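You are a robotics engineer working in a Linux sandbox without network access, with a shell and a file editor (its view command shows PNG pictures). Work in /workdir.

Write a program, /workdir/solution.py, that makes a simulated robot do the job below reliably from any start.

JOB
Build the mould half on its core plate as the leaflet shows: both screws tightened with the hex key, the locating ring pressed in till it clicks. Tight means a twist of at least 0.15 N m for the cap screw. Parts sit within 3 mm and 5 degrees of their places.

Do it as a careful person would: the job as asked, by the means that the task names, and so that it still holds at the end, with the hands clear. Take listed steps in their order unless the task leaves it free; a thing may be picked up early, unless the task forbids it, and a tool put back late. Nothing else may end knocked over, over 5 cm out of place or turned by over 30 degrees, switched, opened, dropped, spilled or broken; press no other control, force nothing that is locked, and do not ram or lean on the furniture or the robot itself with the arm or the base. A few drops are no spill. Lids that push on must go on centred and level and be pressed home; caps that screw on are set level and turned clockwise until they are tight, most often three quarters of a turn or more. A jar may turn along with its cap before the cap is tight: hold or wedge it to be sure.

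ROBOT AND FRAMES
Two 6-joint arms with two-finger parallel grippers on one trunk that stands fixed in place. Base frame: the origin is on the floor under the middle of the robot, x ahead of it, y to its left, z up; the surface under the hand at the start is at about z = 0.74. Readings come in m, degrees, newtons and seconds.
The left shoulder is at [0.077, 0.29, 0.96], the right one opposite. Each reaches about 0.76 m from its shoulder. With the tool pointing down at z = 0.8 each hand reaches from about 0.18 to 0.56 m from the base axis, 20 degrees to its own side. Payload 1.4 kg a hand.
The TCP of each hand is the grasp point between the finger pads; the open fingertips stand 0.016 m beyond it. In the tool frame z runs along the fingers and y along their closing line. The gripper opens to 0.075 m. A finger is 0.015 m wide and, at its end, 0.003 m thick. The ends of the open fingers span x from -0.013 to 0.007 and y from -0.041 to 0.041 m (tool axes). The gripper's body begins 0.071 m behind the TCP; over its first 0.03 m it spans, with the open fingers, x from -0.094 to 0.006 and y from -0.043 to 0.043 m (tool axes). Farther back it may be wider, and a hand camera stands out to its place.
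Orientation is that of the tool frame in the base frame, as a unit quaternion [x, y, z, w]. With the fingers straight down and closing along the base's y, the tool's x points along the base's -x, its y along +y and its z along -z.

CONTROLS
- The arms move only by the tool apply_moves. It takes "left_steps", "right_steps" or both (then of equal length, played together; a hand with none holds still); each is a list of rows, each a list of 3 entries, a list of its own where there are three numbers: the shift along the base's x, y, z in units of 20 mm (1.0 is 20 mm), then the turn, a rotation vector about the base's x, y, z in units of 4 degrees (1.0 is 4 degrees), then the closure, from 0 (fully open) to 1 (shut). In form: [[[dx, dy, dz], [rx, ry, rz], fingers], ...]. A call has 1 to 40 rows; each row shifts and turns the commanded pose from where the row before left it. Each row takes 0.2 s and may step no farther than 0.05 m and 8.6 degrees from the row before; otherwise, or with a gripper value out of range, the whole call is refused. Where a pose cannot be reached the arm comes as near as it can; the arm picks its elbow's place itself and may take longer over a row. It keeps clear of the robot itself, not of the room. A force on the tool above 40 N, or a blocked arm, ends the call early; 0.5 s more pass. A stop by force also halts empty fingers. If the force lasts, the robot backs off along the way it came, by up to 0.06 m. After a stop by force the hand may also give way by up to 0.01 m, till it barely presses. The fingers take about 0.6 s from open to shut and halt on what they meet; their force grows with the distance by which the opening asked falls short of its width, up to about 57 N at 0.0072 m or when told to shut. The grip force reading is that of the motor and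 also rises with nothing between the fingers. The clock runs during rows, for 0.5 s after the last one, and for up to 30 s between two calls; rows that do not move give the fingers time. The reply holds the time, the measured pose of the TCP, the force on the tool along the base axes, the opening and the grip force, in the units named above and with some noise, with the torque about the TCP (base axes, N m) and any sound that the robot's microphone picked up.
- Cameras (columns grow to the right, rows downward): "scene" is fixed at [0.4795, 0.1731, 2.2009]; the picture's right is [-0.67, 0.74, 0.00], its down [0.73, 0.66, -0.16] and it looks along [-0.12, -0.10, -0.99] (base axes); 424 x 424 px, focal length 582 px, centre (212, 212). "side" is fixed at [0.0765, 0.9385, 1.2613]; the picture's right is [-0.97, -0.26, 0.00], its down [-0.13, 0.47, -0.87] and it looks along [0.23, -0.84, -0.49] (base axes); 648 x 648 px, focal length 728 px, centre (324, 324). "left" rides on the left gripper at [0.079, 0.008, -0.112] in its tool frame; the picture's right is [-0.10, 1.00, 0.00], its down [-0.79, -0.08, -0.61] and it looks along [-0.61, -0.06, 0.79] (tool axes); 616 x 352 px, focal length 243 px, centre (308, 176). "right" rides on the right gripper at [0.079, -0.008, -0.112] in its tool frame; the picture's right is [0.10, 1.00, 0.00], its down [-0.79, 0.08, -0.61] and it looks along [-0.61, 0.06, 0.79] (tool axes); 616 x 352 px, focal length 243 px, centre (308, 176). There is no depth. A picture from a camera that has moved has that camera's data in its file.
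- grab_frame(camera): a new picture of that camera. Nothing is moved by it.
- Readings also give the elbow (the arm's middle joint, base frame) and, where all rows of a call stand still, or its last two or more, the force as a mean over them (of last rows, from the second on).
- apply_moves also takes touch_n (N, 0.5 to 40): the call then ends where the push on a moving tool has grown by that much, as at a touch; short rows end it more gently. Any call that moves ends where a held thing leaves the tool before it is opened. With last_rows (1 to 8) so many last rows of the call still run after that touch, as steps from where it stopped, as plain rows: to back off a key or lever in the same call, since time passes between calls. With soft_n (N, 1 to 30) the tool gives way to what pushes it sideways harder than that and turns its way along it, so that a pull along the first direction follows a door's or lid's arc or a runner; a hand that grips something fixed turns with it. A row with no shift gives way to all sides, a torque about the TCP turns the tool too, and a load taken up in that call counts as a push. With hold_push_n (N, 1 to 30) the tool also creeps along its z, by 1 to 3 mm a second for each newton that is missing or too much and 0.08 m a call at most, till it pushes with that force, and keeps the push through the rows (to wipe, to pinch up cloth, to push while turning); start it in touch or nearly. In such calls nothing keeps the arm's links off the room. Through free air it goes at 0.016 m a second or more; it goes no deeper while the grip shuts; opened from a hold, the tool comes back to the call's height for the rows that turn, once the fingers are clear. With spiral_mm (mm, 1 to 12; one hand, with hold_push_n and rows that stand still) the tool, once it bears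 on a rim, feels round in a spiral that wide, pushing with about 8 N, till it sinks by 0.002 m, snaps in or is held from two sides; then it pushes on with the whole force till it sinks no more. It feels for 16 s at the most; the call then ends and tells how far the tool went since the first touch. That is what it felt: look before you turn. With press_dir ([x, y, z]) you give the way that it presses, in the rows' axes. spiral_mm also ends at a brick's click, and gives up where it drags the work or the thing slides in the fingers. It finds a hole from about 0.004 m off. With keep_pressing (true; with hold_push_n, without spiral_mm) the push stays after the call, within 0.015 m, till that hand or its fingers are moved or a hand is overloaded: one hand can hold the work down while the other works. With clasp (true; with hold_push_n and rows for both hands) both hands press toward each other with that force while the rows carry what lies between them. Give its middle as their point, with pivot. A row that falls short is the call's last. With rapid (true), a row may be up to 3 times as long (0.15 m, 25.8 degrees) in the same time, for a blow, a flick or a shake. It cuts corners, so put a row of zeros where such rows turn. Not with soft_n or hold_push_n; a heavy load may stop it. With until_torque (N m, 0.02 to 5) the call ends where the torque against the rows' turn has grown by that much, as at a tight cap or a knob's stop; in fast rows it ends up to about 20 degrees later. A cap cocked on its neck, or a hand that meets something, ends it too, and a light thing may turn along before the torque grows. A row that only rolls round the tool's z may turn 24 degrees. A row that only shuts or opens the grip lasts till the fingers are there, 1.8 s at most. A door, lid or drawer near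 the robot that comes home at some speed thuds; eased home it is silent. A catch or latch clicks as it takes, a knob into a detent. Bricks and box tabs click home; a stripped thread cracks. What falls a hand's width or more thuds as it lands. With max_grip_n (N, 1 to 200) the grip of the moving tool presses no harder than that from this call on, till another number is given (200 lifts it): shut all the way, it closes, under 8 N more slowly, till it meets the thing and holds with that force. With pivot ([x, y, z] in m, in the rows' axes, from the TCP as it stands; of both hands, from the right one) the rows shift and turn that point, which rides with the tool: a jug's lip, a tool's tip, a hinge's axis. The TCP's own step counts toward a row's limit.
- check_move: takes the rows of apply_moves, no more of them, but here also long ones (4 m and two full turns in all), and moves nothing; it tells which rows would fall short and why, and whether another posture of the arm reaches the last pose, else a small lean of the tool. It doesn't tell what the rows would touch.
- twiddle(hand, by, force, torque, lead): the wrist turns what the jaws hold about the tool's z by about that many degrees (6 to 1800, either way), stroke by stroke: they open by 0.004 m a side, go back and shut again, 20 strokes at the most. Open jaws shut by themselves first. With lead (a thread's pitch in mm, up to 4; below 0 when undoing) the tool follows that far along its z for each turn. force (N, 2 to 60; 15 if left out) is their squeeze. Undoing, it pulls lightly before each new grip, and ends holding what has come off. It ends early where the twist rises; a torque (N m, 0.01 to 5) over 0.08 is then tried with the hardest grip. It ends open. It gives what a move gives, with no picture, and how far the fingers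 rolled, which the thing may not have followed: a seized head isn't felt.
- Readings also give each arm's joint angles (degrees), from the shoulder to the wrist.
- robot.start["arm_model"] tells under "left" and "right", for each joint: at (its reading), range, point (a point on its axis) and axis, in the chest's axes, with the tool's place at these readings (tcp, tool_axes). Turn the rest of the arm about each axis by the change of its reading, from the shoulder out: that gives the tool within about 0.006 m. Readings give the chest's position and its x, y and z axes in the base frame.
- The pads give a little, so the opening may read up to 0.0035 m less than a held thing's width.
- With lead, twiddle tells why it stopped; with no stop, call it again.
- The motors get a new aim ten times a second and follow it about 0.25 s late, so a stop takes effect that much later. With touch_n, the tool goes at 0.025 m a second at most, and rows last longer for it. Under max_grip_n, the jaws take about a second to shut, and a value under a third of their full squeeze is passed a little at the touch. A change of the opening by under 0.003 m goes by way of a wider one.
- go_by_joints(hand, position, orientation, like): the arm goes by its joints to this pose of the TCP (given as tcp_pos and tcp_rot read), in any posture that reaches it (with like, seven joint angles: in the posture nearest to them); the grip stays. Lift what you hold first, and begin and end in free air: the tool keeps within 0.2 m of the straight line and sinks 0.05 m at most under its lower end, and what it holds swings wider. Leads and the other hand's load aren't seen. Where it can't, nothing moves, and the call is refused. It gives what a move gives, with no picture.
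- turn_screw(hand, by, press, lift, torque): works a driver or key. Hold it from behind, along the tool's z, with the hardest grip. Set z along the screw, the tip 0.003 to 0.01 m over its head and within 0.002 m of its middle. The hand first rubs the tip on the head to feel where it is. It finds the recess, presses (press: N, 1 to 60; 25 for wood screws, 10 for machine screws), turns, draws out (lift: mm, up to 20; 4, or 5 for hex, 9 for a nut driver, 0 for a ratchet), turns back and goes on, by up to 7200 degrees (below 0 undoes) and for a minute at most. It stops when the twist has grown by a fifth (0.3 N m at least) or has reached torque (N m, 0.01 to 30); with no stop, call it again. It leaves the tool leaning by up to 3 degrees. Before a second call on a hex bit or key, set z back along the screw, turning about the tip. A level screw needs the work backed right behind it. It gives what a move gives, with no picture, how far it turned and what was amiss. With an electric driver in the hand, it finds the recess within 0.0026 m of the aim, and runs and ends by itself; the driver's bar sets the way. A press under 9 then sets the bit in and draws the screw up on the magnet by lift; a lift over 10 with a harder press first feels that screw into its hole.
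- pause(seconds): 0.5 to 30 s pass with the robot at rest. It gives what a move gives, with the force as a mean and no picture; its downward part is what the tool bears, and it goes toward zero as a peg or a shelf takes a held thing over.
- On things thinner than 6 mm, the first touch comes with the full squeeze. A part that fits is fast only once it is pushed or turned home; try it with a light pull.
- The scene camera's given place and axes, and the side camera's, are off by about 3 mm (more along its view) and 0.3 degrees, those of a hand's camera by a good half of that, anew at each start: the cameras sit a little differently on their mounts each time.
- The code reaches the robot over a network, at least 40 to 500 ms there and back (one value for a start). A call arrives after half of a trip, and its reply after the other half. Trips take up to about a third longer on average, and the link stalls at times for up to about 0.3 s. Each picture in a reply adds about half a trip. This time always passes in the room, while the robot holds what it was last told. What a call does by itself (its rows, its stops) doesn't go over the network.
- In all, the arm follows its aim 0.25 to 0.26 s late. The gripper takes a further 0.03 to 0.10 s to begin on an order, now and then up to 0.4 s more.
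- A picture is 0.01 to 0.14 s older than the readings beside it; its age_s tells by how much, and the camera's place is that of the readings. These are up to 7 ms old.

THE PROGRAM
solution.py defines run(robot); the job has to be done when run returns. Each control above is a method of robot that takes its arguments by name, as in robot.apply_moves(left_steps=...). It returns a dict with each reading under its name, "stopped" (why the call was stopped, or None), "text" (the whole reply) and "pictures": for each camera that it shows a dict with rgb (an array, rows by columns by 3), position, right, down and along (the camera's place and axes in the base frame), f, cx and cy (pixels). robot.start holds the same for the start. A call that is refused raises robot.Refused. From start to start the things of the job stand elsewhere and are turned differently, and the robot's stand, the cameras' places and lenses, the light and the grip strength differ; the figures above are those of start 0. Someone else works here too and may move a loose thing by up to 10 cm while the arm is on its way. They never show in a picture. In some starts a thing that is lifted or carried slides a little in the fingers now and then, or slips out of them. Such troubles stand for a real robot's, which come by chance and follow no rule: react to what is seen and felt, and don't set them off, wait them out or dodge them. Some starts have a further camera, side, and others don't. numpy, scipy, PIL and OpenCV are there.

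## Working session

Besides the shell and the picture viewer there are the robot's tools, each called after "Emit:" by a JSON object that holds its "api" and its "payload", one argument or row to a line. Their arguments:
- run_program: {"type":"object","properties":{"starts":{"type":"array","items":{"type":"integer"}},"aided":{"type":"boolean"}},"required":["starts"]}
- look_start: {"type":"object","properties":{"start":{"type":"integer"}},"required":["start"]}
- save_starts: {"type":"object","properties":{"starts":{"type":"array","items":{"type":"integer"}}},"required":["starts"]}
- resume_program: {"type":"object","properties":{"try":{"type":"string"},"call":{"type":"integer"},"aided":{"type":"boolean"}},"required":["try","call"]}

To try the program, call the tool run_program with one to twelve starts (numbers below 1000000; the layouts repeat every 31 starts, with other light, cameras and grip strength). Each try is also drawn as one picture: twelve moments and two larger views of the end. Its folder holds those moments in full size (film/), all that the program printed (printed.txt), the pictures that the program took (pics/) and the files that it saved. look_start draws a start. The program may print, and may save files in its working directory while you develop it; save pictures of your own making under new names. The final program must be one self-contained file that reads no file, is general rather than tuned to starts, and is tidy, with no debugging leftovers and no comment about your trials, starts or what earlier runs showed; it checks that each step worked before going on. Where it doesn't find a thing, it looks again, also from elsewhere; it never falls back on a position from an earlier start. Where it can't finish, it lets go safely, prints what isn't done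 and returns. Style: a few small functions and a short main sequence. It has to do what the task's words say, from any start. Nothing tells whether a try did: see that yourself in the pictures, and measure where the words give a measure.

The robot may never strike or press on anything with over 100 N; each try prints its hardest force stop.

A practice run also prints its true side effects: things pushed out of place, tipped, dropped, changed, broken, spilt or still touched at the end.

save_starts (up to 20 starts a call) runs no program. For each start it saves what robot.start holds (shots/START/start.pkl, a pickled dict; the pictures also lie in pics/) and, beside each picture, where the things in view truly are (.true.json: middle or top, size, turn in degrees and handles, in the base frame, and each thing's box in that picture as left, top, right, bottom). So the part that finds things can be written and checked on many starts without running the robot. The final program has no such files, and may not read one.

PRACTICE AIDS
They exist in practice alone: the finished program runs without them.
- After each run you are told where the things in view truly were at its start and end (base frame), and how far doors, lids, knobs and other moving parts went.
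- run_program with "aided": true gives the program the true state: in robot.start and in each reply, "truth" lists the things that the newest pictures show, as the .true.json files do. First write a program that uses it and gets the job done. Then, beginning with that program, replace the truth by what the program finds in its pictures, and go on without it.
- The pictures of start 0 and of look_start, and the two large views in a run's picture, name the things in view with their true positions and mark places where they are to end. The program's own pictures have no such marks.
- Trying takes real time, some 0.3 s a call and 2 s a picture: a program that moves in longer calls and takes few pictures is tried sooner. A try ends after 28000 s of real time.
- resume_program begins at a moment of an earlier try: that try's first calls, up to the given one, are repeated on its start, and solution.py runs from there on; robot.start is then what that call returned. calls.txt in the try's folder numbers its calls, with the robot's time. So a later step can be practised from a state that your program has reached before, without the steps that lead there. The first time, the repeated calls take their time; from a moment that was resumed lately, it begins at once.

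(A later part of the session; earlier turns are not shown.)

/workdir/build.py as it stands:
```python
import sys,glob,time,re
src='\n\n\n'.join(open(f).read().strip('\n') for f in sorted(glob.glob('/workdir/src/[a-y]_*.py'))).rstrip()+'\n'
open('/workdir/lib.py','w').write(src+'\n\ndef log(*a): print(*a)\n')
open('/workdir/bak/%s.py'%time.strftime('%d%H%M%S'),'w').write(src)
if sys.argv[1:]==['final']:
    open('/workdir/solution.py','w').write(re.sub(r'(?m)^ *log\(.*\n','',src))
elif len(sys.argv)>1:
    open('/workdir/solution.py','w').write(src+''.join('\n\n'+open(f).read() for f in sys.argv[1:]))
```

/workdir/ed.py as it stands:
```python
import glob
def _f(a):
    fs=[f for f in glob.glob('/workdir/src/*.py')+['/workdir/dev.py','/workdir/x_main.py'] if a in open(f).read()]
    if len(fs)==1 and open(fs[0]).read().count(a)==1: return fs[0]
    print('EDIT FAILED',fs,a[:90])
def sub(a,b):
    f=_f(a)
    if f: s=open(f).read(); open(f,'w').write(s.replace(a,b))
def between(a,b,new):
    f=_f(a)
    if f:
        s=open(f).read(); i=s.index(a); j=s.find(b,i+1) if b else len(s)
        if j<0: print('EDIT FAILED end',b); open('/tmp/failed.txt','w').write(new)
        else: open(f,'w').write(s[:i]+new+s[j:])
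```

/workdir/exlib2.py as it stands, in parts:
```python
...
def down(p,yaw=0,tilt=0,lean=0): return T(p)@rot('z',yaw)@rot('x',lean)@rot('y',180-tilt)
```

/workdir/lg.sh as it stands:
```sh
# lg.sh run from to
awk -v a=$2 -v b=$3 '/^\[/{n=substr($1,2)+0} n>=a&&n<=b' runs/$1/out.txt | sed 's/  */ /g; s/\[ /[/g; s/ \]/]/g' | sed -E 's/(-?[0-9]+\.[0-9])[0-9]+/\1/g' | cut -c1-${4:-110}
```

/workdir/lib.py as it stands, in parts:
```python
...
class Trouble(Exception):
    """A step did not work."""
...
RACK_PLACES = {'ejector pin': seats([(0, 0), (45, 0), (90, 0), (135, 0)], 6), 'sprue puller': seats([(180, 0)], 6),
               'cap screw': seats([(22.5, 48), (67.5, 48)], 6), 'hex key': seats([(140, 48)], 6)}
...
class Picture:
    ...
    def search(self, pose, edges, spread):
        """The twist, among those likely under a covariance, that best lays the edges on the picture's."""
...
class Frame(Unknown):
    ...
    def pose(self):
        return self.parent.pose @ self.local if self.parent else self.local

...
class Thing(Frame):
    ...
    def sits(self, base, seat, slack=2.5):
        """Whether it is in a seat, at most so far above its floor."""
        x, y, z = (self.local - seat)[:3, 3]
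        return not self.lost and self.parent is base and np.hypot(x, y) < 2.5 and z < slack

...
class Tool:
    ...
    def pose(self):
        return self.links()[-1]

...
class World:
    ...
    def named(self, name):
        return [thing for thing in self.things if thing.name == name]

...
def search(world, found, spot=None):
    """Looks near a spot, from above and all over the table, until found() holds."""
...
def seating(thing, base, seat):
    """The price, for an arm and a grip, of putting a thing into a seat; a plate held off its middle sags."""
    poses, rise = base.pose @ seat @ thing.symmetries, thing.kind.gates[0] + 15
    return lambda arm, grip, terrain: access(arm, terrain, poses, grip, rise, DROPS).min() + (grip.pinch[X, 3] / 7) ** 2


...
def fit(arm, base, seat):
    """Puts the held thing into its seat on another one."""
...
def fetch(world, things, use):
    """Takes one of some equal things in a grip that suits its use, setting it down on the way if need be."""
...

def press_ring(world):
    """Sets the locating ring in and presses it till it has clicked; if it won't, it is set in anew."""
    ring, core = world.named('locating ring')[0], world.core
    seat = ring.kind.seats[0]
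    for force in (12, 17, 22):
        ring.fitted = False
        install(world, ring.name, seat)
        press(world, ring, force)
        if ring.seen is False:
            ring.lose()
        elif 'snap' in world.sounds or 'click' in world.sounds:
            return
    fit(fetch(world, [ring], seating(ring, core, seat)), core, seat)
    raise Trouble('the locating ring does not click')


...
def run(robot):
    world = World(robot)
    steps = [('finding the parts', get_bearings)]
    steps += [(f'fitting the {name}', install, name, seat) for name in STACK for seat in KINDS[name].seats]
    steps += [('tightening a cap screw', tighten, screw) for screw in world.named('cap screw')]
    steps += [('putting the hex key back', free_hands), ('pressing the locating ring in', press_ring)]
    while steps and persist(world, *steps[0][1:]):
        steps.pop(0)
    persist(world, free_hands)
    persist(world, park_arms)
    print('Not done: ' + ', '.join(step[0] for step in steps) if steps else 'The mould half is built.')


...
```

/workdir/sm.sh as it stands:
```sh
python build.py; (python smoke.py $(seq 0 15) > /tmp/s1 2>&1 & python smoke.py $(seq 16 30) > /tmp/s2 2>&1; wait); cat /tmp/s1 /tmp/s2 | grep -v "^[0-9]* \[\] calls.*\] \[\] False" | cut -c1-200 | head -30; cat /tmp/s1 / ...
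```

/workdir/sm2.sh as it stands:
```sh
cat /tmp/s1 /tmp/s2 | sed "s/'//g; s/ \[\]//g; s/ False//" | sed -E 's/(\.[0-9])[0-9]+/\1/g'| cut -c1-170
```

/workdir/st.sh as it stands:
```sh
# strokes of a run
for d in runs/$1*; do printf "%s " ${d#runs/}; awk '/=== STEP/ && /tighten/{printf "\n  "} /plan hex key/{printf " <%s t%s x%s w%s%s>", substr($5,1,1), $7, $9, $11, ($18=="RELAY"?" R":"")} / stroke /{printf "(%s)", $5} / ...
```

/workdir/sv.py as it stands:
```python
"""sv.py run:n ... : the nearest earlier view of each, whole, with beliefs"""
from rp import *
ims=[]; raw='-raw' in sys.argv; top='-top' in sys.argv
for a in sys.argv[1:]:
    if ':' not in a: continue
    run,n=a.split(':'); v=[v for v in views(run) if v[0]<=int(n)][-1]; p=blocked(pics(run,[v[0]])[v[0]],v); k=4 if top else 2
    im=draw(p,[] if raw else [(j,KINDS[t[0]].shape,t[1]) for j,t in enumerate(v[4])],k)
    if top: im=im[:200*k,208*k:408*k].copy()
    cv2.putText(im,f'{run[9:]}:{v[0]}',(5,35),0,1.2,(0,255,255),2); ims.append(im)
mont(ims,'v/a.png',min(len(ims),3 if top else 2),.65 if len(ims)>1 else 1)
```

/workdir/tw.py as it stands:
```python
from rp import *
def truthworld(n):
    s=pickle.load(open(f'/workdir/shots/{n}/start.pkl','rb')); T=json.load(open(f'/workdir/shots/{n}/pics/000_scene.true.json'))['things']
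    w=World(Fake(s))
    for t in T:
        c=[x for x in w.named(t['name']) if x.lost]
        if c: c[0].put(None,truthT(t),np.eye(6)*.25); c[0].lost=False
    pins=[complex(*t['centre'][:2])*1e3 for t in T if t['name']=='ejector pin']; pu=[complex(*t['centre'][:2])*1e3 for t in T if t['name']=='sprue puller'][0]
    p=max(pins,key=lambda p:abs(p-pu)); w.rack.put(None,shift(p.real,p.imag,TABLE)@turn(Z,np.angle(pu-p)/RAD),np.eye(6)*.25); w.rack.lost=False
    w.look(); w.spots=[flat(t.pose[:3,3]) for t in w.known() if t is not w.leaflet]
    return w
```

View /workdir/v/a.png

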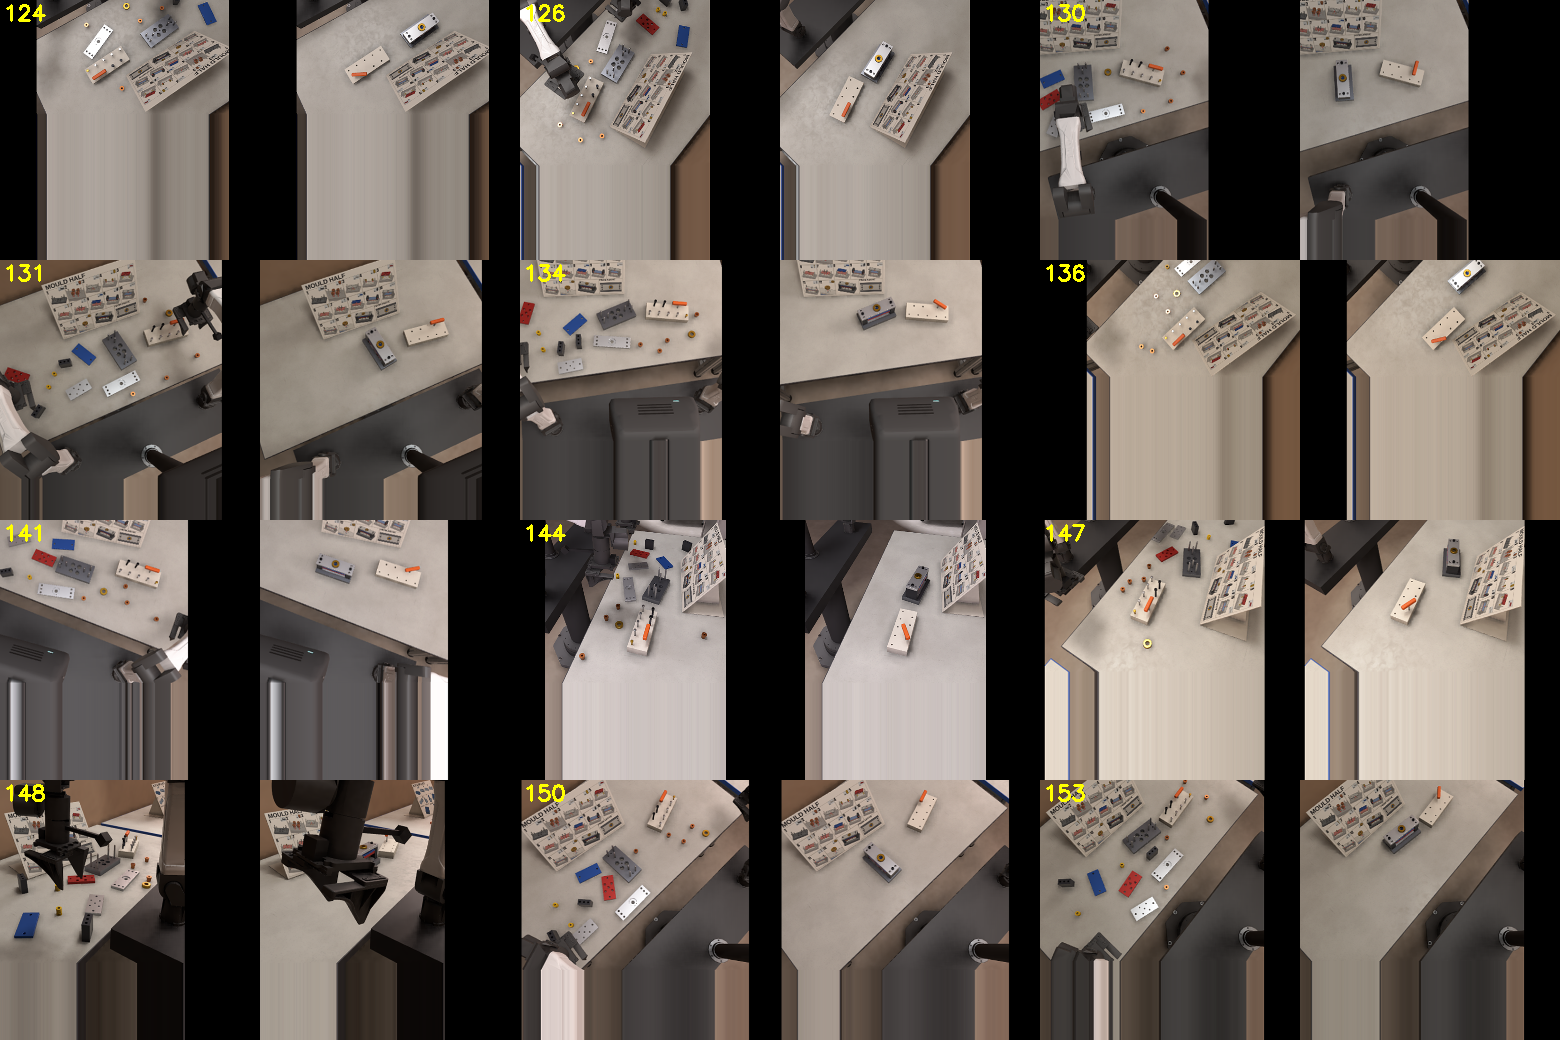

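View /workdir/v/b.png

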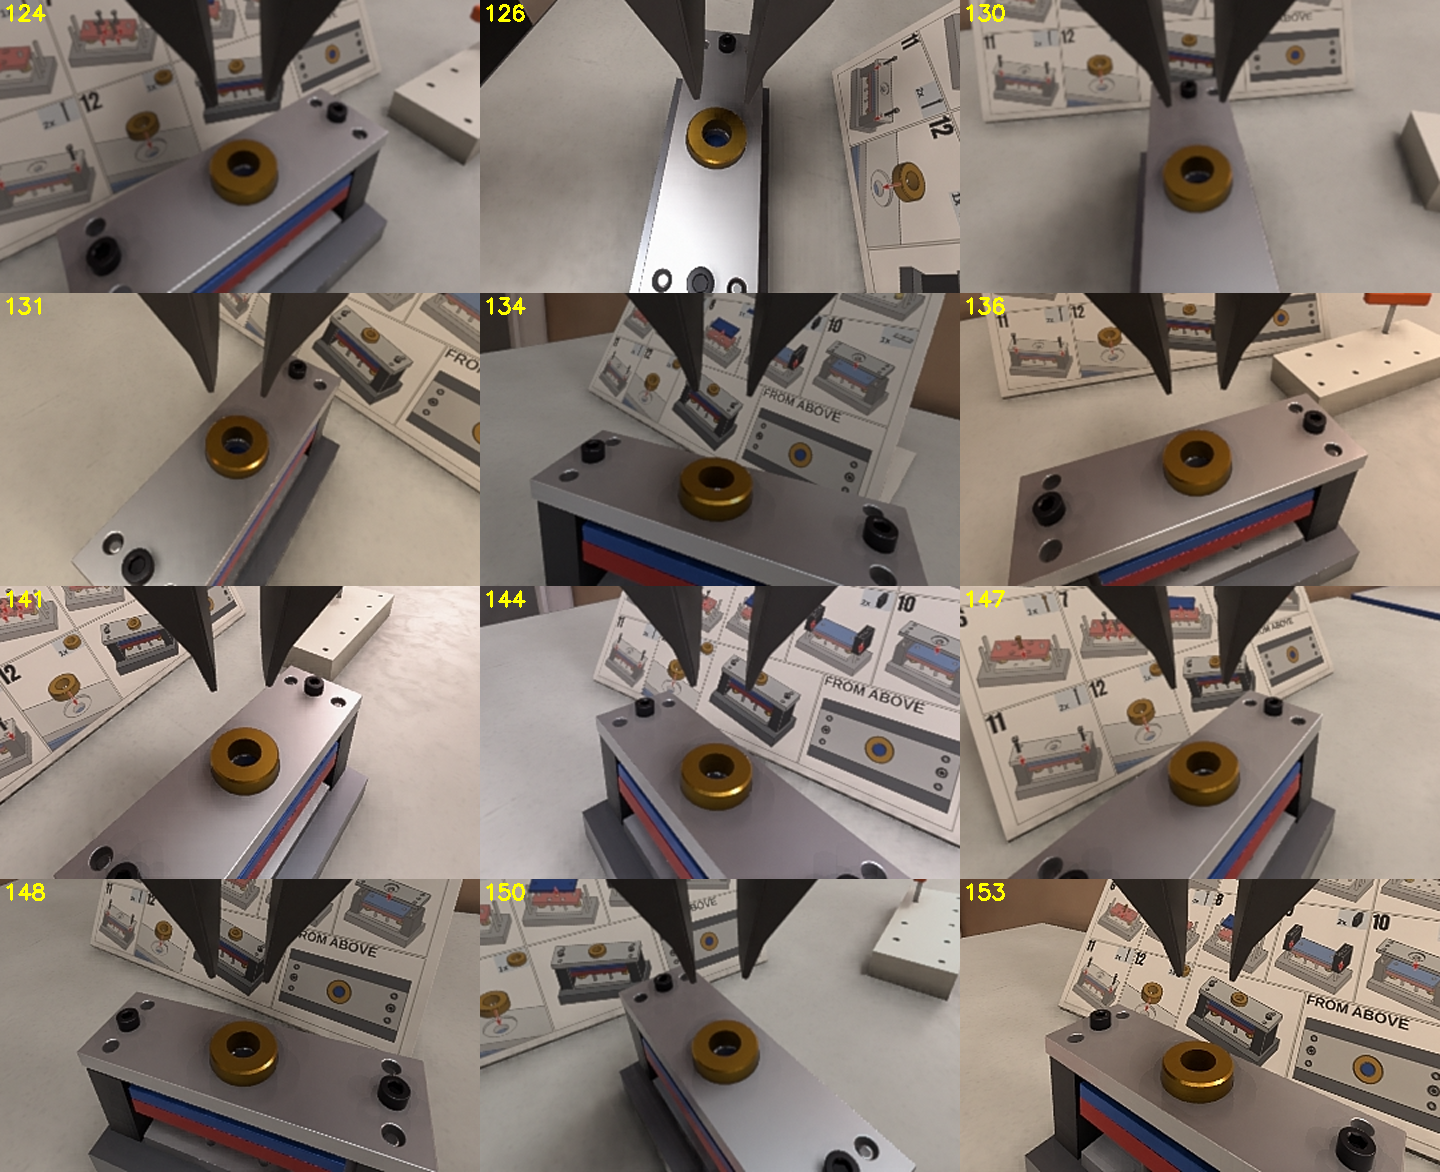

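```bash
cd /workdir && python - <<'E'
from ed import *
sub('''def press_ring(world):''','''def return_key(world):
    """Puts the hex key back into the rack, turned as it was; after many setbacks it stays where it was put down."""
    key, rack, place = world.named('hex key')[0], world.rack, RACK_PLACES['hex key'][0]
    if world.setbacks > 4:
        return print('Not done: putting the hex key back as it stood')
    search(world, lambda: rack.known, rack.pose[:3, 3])
    fit(fetch(world, [key], seating(key, rack, place)), rack, place)
    if not key.sits(rack, place, 5):
        raise Trouble('the hex key is not in its hole')


def press_ring(world):''')
sub("('putting the hex key back', free_hands)","('putting the hex key back', return_key)")
E
cat smoke.py | head -50; sh sm.sh >/dev/null; sh sm2.sh | cut -c1-140 | head -32
```

```text
"""kinematic smoke test: perfect arm, no pictures"""
from tw import *
import traceback
class Refused(Exception): pass
class Kin:
    Refused=Refused
    def __init__(s,w):
        s.w=w; s.start=w.robot.start; s.o=dict(s.start); s.P={a.name:a.tool.shoulder@links(a.aim)[-1] for a in w.arms}; s.t=s.n=s.pics=s.turns=0; s.worst=0; s.low=9999
    def apply_moves(s,**kw):
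        s.n+=1; s.o['stopped']=None; s.o['text']=''; s.o['heard']='click'
        for a in s.w.arms:
            rows=kw.get(a.name+'_steps')
            if rows:
                assert len(rows)<=40; P=s.P[a.name]; s.t+=.5+.2*len(rows)
                for d,r,c in rows:
                    if norm(d)*20>50 or norm(r)*4>8.6: raise Refused('row too long %.0f %.1f %s'%(norm(d)*20,norm(r)*4,[f.name for f in traceback.extract_stack()[-5:-1]]))
                    P[:3,3]+=np.multiply(d,20); P[:3,:3]=Rotation.from_rotvec(np.multiply(r,4*RAD)).as_matrix()@P[:3,:3]
                    q=solve(inv(a.tool.shoulder)@P); over=np.maximum(JOINT_LOW+(0,0,2,0,0,0)-q,q-JOINT_HIGH)
                    if over.max()>s.worst: s.worst=over.max(); s.where=(over.argmax(),[f.name for f in traceback.extract_stack()[-6:-2]])
                s.o[a.name+'_tcp_pos']=P[:3,3]/1e3; s.o[a.name+'_tcp_rot']=Rotation.from_matrix(P[:3,:3]).as_quat()
                s.o[a.name+'_gripper_width']=(G[0].width-1 if c==1 else (1-c)*75)/1e3
        if 'until_torque' in kw:
            s.turns+=1
            if s.turns%6==5: s.o['stopped']='torque'; s.o['left_moment']=s.o['right_moment']=[0,0,.5]
            else: s.o['left_moment']=s.o['right_moment']=[0,0,0]
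        s.o['time']=s.t
        return dict(s.o)
G=[None]; _take=lib.take
def take(arm,thing,grip,*a): G[0]=grip; return _take(arm,thing,grip,*a)
_dn=lib.shove
def dn(w,p):
    if not _dn(w,p): return False
    d=[l for l in L if l[0]=='shove'][-1][4]; p.local=shift(*d*(1-13/norm(d)))@p.local; p.lost=False; return True
lib.shove=dn
lib.is_in=lambda *a:True
lib.land=lambda arm,foot: arm.follow(arm.straight(foot@inv(arm.held.local),3))
lib.take=take; L=[]; lib.log=lambda *a:L.append(a)
for n in map(int,sys.argv[1:]) if sys.argv[1:] else range(31):
    w=truthworld(n); w.spots=np.array(w.spots); L.clear()
    for t in w.missing():
        if t is not w.leaflet: t.put(None,table_stops(w,t,w.terrain(),t.rests(False))[0],np.eye(6)); t.lost=False
    w.robot=r=Kin(w)
    def look(arm=None,*a,**k):
        r.pics+=1
        for t in w.things: t.seen=True; t.lost=t.lost and t is w.leaflet; t.match=Match(np.zeros(6),None,1,1,0)
    w.look=look; lib.World=lambda r:w; t0=time.time()
    import io,contextlib; b=io.StringIO()
    with contextlib.redirect_stdout(b): run(r)
    print(n,[x[:50] for x in dict.fromkeys(b.getvalue().split('\n')) if x and 'is built' not in x],'calls',r.n+r.pics,'relays',sum('RELAY' in str(l[-1]) for l in L),[l[3] if l[0]=='stroke' else l[2][0]+l[3].replace(' ','')[4:] for l in L if l[0]=='stroke' or l[:2]==('plan','hex key')],[l[:4] for l in L if l[0] in('  route','  PRICE','shove')][:3],r.worst>1 and (round(r.worst),r.where),flush=True)
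    if os.environ.get('V'):
0 calls 563 relays 0 [r45x0w16, 66, 126]
1 calls 568 relays 0 [r52x0w16, 126, 126]
2 calls 585 relays 1 [r30x0w16, 126, 186]
3 calls 565 relays 0 [r58x0w16, 126, 126]
4 calls 567 relays 0 [r30x0w16, 186, 66]
5 calls 564 relays 0 [r45x0w16, 126, 126]
6 calls 635 relays 2 [r20x0w16, l64x0w16, 126, 126, r20x0w16] [(shove, 19, 2000.6, 1.7)]
7 calls 602 relays 2 [r38x0w16, 126, 126]
8 calls 578 relays 1 [r30x0w16, 186, 66] [(  route, 7, 2027.5)]
9 calls 561 relays 0 [r30x0w16, 126, 126]
10 calls 624 relays 3 [r58x0w16, 126, 66]
11 calls 587 relays 0 [r30x0w16, 126, r58x0w16, 126]
12 calls 616 relays 1 [r38x0w70, r52x0w16, 126, r58x0w16, 66, r38x0w70]
13 calls 569 relays 0 [r30x0w16, 126, 186]
14 calls 567 relays 0 [r38x0w16, 126, 186]
15 calls 564 relays 0 [r30x0w16, 126, 126]
16 calls 594 relays 1 [r30x0w16, 186, 186]
17 calls 609 relays 1 [r20x0w70, r64x0w16, 126, 126, r20x0w70]
18 calls 619 relays 1 [r30x0w70, r45x0w16, 66, r58x0w16, 66, r30x0w70]
19 calls 560 relays 0 [r30x0w16, 126, 66]
20 calls 640 relays 2 [r38x0w16, 126, r52x0w16, 66, r20x0w16]
21 calls 585 relays 1 [r38x0w16, 66, 126]
22 calls 592 relays 1 [r30x0w16, 186, 186]
23 calls 581 relays 0 [r52x0w16, 66, r58x0w16, 66]
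24 calls 603 relays 2 [r58x0w16, 126, 126]
25 calls 586 relays 1 [r30x0w16, 186, 186]
26 calls 569 relays 0 [r58x0w16, 66, 126] [(shove, 19, 1017.7, 1.5)]
27 calls 569 relays 0 [r30x0w16, 186, 126]
28 calls 607 relays 1 [r20x0w16, l58x0w16, 126, 126, r20x0w16]
29 calls 637 relays 3 [r30x0w70, r58x0w16, 66, 126, r30x0w70]
30 calls 566 relays 0 [r30x0w16, 126, 126]
```

```bash
cd /workdir && python build.py dev.py x_main.py; df -h /workdir | tail -1
```

```text
/dev/vda        252G   29G   53G  35% /
```

Emit:
{"api": "run_program", "payload": {
  "starts": [131,136,144,147,148]
}}

```text
start 131: the program ran to its end; ended at 2060 s after 908 calls; force stops 0; side effects: none; picture: runs/027_start131/film.png
truly, at the start (base frame, m): core plate middle [0.443, -0.08, 0.787], turned 8.0 degrees; support plate middle [0.342, 0.178, 0.745], turned -82.0 degrees; pin retainer middle [0.522, 0.431, 0.746], turned -132.0 degrees; ejector plate middle [0.497, 0.089, 0.744], turned -153.0 degrees; clamp plate middle [0.287, -0.022, 0.746], turned -86.0 degrees; core insert middle [0.219, -0.05, 0.751], turned -46.0 degrees; ejector pin middle [0.419, -0.238, 0.78], turned -98.0 degrees; core insert middle [0.225, -0.232, 0.751], turned 114.0 degrees; ejector pin middle [0.413, -0.282, 0.78], turned -98.0 degrees; core insert middle [0.644, -0.318, 0.751], turned 123.0 degrees; ejector pin middle [0.407, -0.327, 0.78], turned -98.0 degrees; core insert middle [0.266, -0.422, 0.751], turned 158.0 degrees; ejector pin middle [0.401, -0.371, 0.78], turned -98.0 degrees; sprue puller middle [0.395, -0.416, 0.774], turned -98.0 degrees; return spring middle [0.458, 0.258, 0.753], turned -7.0 degrees; spacer block middle [0.481, 0.188, 0.771], turned -13.0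 degrees
truly, at the end (base frame, m): core plate middle [0.442, -0.08, 0.787], turned 8.0 degrees; support plate middle [0.442, -0.08, 0.769], turned -172.0 degrees; pin retainer middle [0.442, -0.08, 0.806], turned -172.0 degrees; ejector plate middle [0.442, -0.08, 0.816], turned -172.0 degrees; clamp plate middle [0.442, -0.08, 0.832], turned -172.0 degrees; ejector pin middle [0.456, -0.062, 0.777], turned 172.0 degrees; core insert middle [0.423, -0.066, 0.752], turned -166.0 degrees; ejector pin middle [0.461, -0.093, 0.777], turned -112.0 degrees; core insert middle [0.428, -0.098, 0.752], turned -159.0 degrees; ejector pin middle [0.423, -0.066, 0.777], turned -92.0 degrees; core insert middle [0.461, -0.093, 0.752], turned 116.0 degrees; ejector pin middle [0.428, -0.098, 0.777], turned 7.0 degrees; sprue puller middle [0.442, -0.08, 0.783], turned -46.0 degrees; return spring middle [0.396, -0.087, 0.787], turned -34.0 degrees; spacer block middle [0.515, -0.069, 0.795], turned 8.0 degrees; return spring middle [0.487, -0.073, 0.787], turned 117.0 degrees

start 136: the program ran to its end; ended at 3108 s after 1224 calls; force stops 0; side effects: none; picture: runs/027_start136/film.png
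truly, at the start (base frame, m): core plate middle [0.509, 0.072, 0.787], turned -97.0 degrees; support plate middle [0.392, 0.268, 0.745], turned 0.0 degrees; pin retainer middle [0.344, 0.377, 0.746], turned -108.0 degrees; ejector plate middle [0.573, 0.429, 0.744], turned -129.0 degrees; clamp plate middle [0.398, 0.077, 0.746], turned -97.0 degrees; core insert middle [0.553, -0.374, 0.751], turned -57.0 degrees; ejector pin middle [0.579, -0.103, 0.78], turned -95.0 degrees; core insert middle [0.482, -0.188, 0.751], turned 165.0 degrees; ejector pin middle [0.575, -0.148, 0.78], turned -95.0 degrees; core insert middle [0.387, -0.171, 0.751], turned 74.0 degrees; ejector pin middle [0.571, -0.192, 0.78], turned -95.0 degrees; core insert middle [0.5, -0.393, 0.751], turned 164.0 degrees; ejector pin middle [0.567, -0.237, 0.78], turned -95.0 degrees; sprue puller middle [0.563, -0.282, 0.774], turned -95.0 degrees; return spring middle [0.327, -0.025, 0.753], turned 35.0 degrees; spacer block middle [0.531, 0.268, 0.771], turned 133.0 degrees
truly, at the end (base frame, m): core plate middle [0.509, 0.072, 0.787], turned -97.0 degrees; support plate middle [0.508, 0.072, 0.769], turned -97.0 degrees; pin retainer middle [0.508, 0.072, 0.806], turned 83.0 degrees; ejector plate middle [0.509, 0.072, 0.816], turned 83.0 degrees; clamp plate middle [0.509, 0.072, 0.832], turned 83.0 degrees; core insert middle [0.527, 0.087, 0.752], turned -32.0 degrees; ejector pin middle [0.495, 0.091, 0.777], turned -82.0 degrees; core insert middle [0.495, 0.091, 0.752], turned 119.0 degrees; ejector pin middle [0.526, 0.087, 0.777], turned -86.0 degrees; core insert middle [0.491, 0.057, 0.752], turned 79.0 degrees; ejector pin middle [0.491, 0.057, 0.777], turned -68.0 degrees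; core insert middle [0.522, 0.053, 0.752], turned -179.0 degrees; ejector pin middle [0.523, 0.053, 0.777], turned -67.0 degrees; sprue puller middle [0.509, 0.072, 0.783], turned -39.0 degrees; return spring middle [0.514, 0.117, 0.787], turned -9.0 degrees; spacer block middle [0.518, 0.145, 0.795], turned 83.0 degrees

start 144: the program ran to its end; ended at 3104 s after 1266 calls; force stops 0; side effects: none; picture: runs/027_start144/film.png
truly, at the start (base frame, m): core plate middle [0.544, -0.034, 0.787], turned -102.0 degrees; support plate middle [0.406, 0.154, 0.745], turned 21.0 degrees; pin retainer middle [0.389, 0.285, 0.746], turned 169.0 degrees; ejector plate middle [0.556, 0.224, 0.744], turned 126.0 degrees; clamp plate middle [0.4, -0.054, 0.746], turned 109.0 degrees; core insert middle [0.317, -0.479, 0.751], turned -13.0 degrees; ejector pin middle [0.506, -0.22, 0.78], turned -93.0 degrees; core insert middle [0.779, -0.278, 0.751], turned -177.0 degrees; ejector pin middle [0.503, -0.265, 0.78], turned -93.0 degrees; core insert middle [0.381, -0.197, 0.751], turned 95.0 degrees; ejector pin middle [0.501, -0.309, 0.78], turned -93.0 degrees; core insert middle [0.347, -0.275, 0.751], turned 138.0 degrees; ejector pin middle [0.498, -0.354, 0.78], turned -93.0 degrees; sprue puller middle [0.496, -0.399, 0.774], turned -93.0 degrees; return spring middle [0.316, 0.025, 0.753], turned 7.0 degrees; spacer block middle [0.679, 0.398, 0.771], turned 57.0 degrees
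truly, at the end (base frame, m): core plate middle [0.544, -0.034, 0.787], turned -102.0 degrees; support plate middle [0.544, -0.033, 0.769], turned 78.0 degrees; pin retainer middle [0.544, -0.034, 0.806], turned -102.0 degrees; ejector plate middle [0.544, -0.033, 0.816], turned -102.0 degrees; clamp plate middle [0.544, -0.034, 0.832], turned 78.0 degrees; core insert middle [0.531, -0.014, 0.752], turned -31.0 degrees; ejector pin middle [0.532, -0.014, 0.777], turned -117.0 degrees; core insert middle [0.563, -0.02, 0.752], turned -156.0 degrees; ejector pin middle [0.563, -0.021, 0.777], turned -13.0 degrees; core insert middle [0.525, -0.047, 0.752], turned 112.0 degrees; ejector pin middle [0.524, -0.047, 0.777], turned -12.0 degrees; core insert middle [0.556, -0.054, 0.752], turned 111.0 degrees; ejector pin middle [0.555, -0.054, 0.777], turned -3.0 degrees; sprue puller middle [0.543, -0.034, 0.783], turned -102.0 degrees; return spring middle [0.535, -0.079, 0.787], turned 51.0 degrees; spacer block middle [0.528, -0.106, 0.795], turned 78.0 degrees

start 147: the program ran to its end; ended at 3420 s after 1635 calls; force stops 0; side effects: none; picture: runs/027_start147/film.png
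truly, at the start (base frame, m): core plate middle [0.566, 0.058, 0.787], turned -68.0 degrees; support plate middle [0.398, 0.25, 0.745], turned -90.0 degrees; pin retainer middle [0.422, 0.053, 0.746], turned 65.0 degrees; ejector plate middle [0.764, 0.32, 0.744], turned -169.0 degrees; clamp plate middle [0.32, 0.204, 0.746], turned -94.0 degrees; core insert middle [0.352, -0.21, 0.751], turned 133.0 degrees; ejector pin middle [0.454, -0.168, 0.78], turned -83.0 degrees; core insert middle [0.385, -0.078, 0.751], turned 78.0 degrees; ejector pin middle [0.459, -0.213, 0.78], turned -83.0 degrees; core insert middle [0.405, -0.163, 0.751], turned 1.0 degrees; ejector pin middle [0.464, -0.257, 0.78], turned -83.0 degrees; core insert middle [0.349, -0.264, 0.751], turned -173.0 degrees; ejector pin middle [0.469, -0.302, 0.78], turned -83.0 degrees; sprue puller middle [0.474, -0.347, 0.774], turned -83.0 degrees; return spring middle [0.579, 0.29, 0.753], turned -99.0 degrees; spacer block middle [0.482, 0.305, 0.771], turned 39.0 degrees
truly, at the end (base frame, m): core plate middle [0.566, 0.058, 0.787], turned -68.0 degrees; support plate middle [0.566, 0.059, 0.769], turned -68.0 degrees; pin retainer middle [0.566, 0.059, 0.806], turned 112.0 degrees; ejector plate middle [0.566, 0.058, 0.816], turned 112.0 degrees; clamp plate middle [0.567, 0.059, 0.832], turned -68.0 degrees; core insert middle [0.575, 0.081, 0.752], turned 151.0 degrees; ejector pin middle [0.587, 0.049, 0.777], turned -57.0 degrees; core insert middle [0.558, 0.037, 0.752], turned 172.0 degrees; ejector pin middle [0.557, 0.037, 0.777], turned -124.0 degrees; core insert middle [0.545, 0.068, 0.752], turned -22.0 degrees; ejector pin middle [0.575, 0.081, 0.777], turned -113.0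 degrees; core insert middle [0.587, 0.049, 0.752], turned -165.0 degrees; ejector pin middle [0.545, 0.068, 0.777], turned -113.0 degrees; sprue puller middle [0.566, 0.059, 0.783], turned -116.0 degrees; return spring middle [0.583, 0.016, 0.787], turned -75.0 degrees; spacer block middle [0.594, -0.01, 0.795], turned 112.0 degrees

start 148: the program ran to its end; ended at 462 s after 196 calls; force stops 0; side effects: none; picture: runs/027_start148/film.png
truly, at the start (base frame, m): core plate middle [0.512, -0.047, 0.787], turned 91.0 degrees; support plate middle [0.35, 0.239, 0.745], turned -61.0 degrees; pin retainer middle [0.507, 0.125, 0.746], turned 43.0 degrees; ejector plate middle [0.454, 0.461, 0.744], turned -52.0 degrees; clamp plate middle [0.354, 0.008, 0.746], turned -84.0 degrees; core insert middle [0.39, -0.122, 0.751], turned 38.0 degrees; ejector pin middle [0.461, -0.231, 0.78], turned -71.0 degrees; core insert middle [0.683, -0.291, 0.751], turned -78.0 degrees; ejector pin middle [0.475, -0.274, 0.78], turned -71.0 degrees; core insert middle [0.37, -0.231, 0.751], turned 73.0 degrees; ejector pin middle [0.49, -0.316, 0.78], turned -71.0 degrees; core insert middle [0.273, -0.047, 0.751], turned -92.0 degrees; ejector pin middle [0.505, -0.359, 0.78], turned -71.0 degrees; sprue puller middle [0.52, -0.401, 0.774], turned -71.0 degrees; return spring middle [0.531, 0.246, 0.753], turned 21.0 degrees; spacer block middle [0.641, 0.328, 0.771], turned -115.0 degrees
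truly, at the end (base frame, m): core plate middle [0.512, -0.047, 0.787], turned 91.0 degrees; support plate middle [0.598, -0.039, 0.745], turned 89.0 degrees; pin retainer middle [0.507, 0.125, 0.746], turned 43.0 degrees; ejector plate middle [0.454, 0.461, 0.744], turned -52.0 degrees; clamp plate middle [0.354, 0.008, 0.746], turned -84.0 degrees; core insert middle [0.528, -0.03, 0.752], turned 155.0 degrees; ejector pin middle [0.461, -0.231, 0.78], turned -71.0 degrees; core insert middle [0.496, -0.031, 0.752], turned -22.0 degrees; ejector pin middle [0.475, -0.274, 0.78], turned -71.0 degrees; core insert middle [0.496, -0.065, 0.752], turned 155.0 degrees; ejector pin middle [0.49, -0.316, 0.78], turned -71.0 degrees; core insert middle [0.528, -0.064, 0.752], turned -157.0 degrees; ejector pin middle [0.505, -0.359, 0.78], turned -71.0 degrees; sprue puller middle [0.52, -0.401, 0.774], turned -71.0 degrees; return spring middle [0.531, 0.246, 0.753], turned 21.0 degrees; spacer block middle [0.641, 0.328, 0.771], turned -115.0 degrees
```

```bash
cd /workdir && sh lg.sh 027_start148 25 200 130 | grep -v "sink to" | tail -52; for s in 131 136 144 147; do echo == $s; grep -v "^\[" runs/027_start$s/out.txt | cut -c1-100; grep HEARD runs/027_start$s/out.txt; done
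```

```text
[102] hold True [0.4 0.2 0.8] [0.0 0.0 -0.0 0.1 -0. -0.]
[108] left True [0.5 0.2 1.3] [0.0 -0.1 0.2 0.1 -0.0 0.]
[108] === STEP 5 install core insert t=255
[108] plan core insert right tilt 52 x 0 w 22 price 9.2 take 3.1 use 4.3 
[114] width 20.5 [-0.7 0.2 -1.8 -0.3 0.1 -0.0]
[124] line 3 [-0.6 0.6 -0.9 -0.1 0.2 -0.0]
[130] left True [0.8 0.4 0.4] [0.0 -0.0 0.1 0.0 0.2 0.]
[130] === STEP 6 install support plate t=302
[132] plan support plate left tilt -12 x 0 w 56 price 12.2 take 0.2 use 2.7 RELAY [403.8 175.1 740.]
[139] width 55.8 [-1.5 -0.5 -1.4 -0.2 0.5 0.0]
[141] hold True [0.9 0.7 1.4] [-0.2 -0. 0.3 -0.0 0.8 -0.1]
[153] left True [0.9 1. 2.8] [-1.2 -0.4 0.0 0. 0.0 -0.2]
[153] plan support plate right tilt 30 x 0 w 56 price 4.6 take 1.9 use 2.7 
[162] width 55.6 [1.1 -0.9 0.4 0.1 -0.1 -0.2]
[165] SLIP [514.1 -47.2 848.6] stopped in row 16 (right hand): the held thing left the tool; the commanded pose is now the measure
[165] TROUBLE
the support plate slipped out of the fingers
[167] not support plate core plate [515.7 -49.8 764.0] 1.0 [0.1 0.5 1.9]
[167] found support plate [602.1 -42.1 740.0] 1.0 [0.7 0.9 0.9]
[169] not support plate core plate [515.5 -49.9 764.0] 1.0 [0.1 0.7 0.9]
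[169] found support plate [602.3 -41.9 740.0] 1.0 [0.8 0.7 0.4]
[169] TROUBLE
no arm can bring the support plate to its place
[173] not support plate core plate [515.6 -49.9 764.0] 1.0 [0.1 0.5 4.4]
[173] found support plate [602.3 -42.0 740.0] 1.0 [0.8 0.6 0.2]
[173] TROUBLE
no arm can bring the support plate to its place
[177] not support plate core plate [515.5 -49.9 764.0] 1.0 [0.3 0.6 3.8]
[177] TROUBLE
no arm can bring the support plate to its place
[179] not support plate core plate [515.5 -49.9 764.0] 1.0 [0.0 0.9 1.4]
[181] not support plate core plate [515.5 -49.9 764.0] 1.0 [0.1 0.3 2.5]
[181] found support plate [602.2 -42.0 740.0] 1.0 [0.8 0.8 0.7]
[183] not support plate core plate [515.5 -50.0 764.0] 1.0 [0.0 0.7 0.5]
[183] found support plate [602.3 -42.1 740.0] 1.0 [0.8 0.6 0.7]
[183] TROUBLE
no arm can bring the support plate to its place
[187] not support plate core plate [515.4 -50.0 764.0] 1.0 [0.0 0.7 1.2]
[187] found support plate [602.1 -42.0 740.0] 1.0 [0.8 0.6 0.2]
[187] TROUBLE
no arm can bring the support plate to its place
[191] not support plate core plate [515.4 -50.0 764.0] 1.0 [0.1 0.7 0.4]
[191] found support plate [602.2 -42.1 740.0] 1.0 [0.8 0.6 0.4]
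[191] TROUBLE
no arm can bring the support plate to its place
[195] not support plate core plate [515.4 -50.0 764.0] 1.0 [0.3 0.6 4.2]
[195] TROUBLE
no arm can bring the support plate to its place
[195] === STEP 7 free_hands t=456
[195] === STEP 8 park_arms t=456
Not done: fitting the support plate, fitting the return spring, fitting the return spring, fitting the pin retainer, fitting the s
END calls 196 real 346 cpu 42
== 131
The mould half is built.
END calls 908 real 3855 cpu 42
[904]   HEARD snap
== 136
The mould half is built.
END calls 1224 real 4574 cpu 61
[1220]   HEARD snap
== 144
no arm can bring the spacer block to its place
no arm can bring the spacer block to its place
no arm can bring the spacer block to its place
no arm can bring the spacer block to its place
no arm can bring the spacer block to its place
The mould half is built.
END calls 1266 real 4762 cpu 67
[1262]   HEARD snap
== 147
the core insert slipped out of the fingers
The mould half is built.
END calls 1635 real 5240 cpu 113
[1631]   HEARD snap
```

```bash
cd /workdir && grep -n -B2 -A1 "no arm" runs/027_start144/out.txt | sed 's/  */ /g' | cut -c1-150 | grep -v "TROUBLE\|no arm"; grep "leaflet" runs/027_start144/out.txt runs/027_start148/out.txt | cut -c1-140; python sv.py 027_start148:169 027_start148:183; sh st.sh 027 | cut -c1-200
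```

```text
151-[408] === STEP 17 install spacer block t=890
154-[420] found spacer block [492.3 891.76 740. ] 1.0 [0.59 1. 0.87]
157-[432] found spacer block [492.3 891.74 740. ] 1.0 [0.6 1. 0.42]
160-[444] found spacer block [491.92 894.48 740. ] 1.0 [0.59 1. 0.36]
163-[456] found spacer block [491.94 894.67 740. ] 1.0 [0.6 1. 0.22]
166-[478] found spacer block [678.91 402.88 740. ] 1.0 [0.75 1. 0.07]
runs/027_start144/out.txt:[1]   found leaflet  [665.93  59.4  738.  ] 1.0 None
runs/027_start148/out.txt:[37]   found leaflet  [666.57  55.31 738.  ] 1.0 None
027_start131 
   <r t38 x0 w16>(126)ssssssssssssssssT
  (126)ssssssssssssssssT
027_start136 
   <r t38 x0 w70 R> <r t58 x0 w16>(66)ssssssssssssssssssxssssssssssssssT
  (126)sssxsssssssssssssT <r t45 x0 w70>
027_start144 !!!!!
   <r t45 x0 w16>(66)sssssssssssssssxssssssssxsssssssssT
  (126)ssssssssssssssssT
027_start147 !
   <r t52 x0 w16>(66)sssssssssssssssssssssssssssssssT
   <r t58 x0 w16>(66)ssssssxssssssssssssssssssssssssssT
027_start148 !!!!!!!!
```

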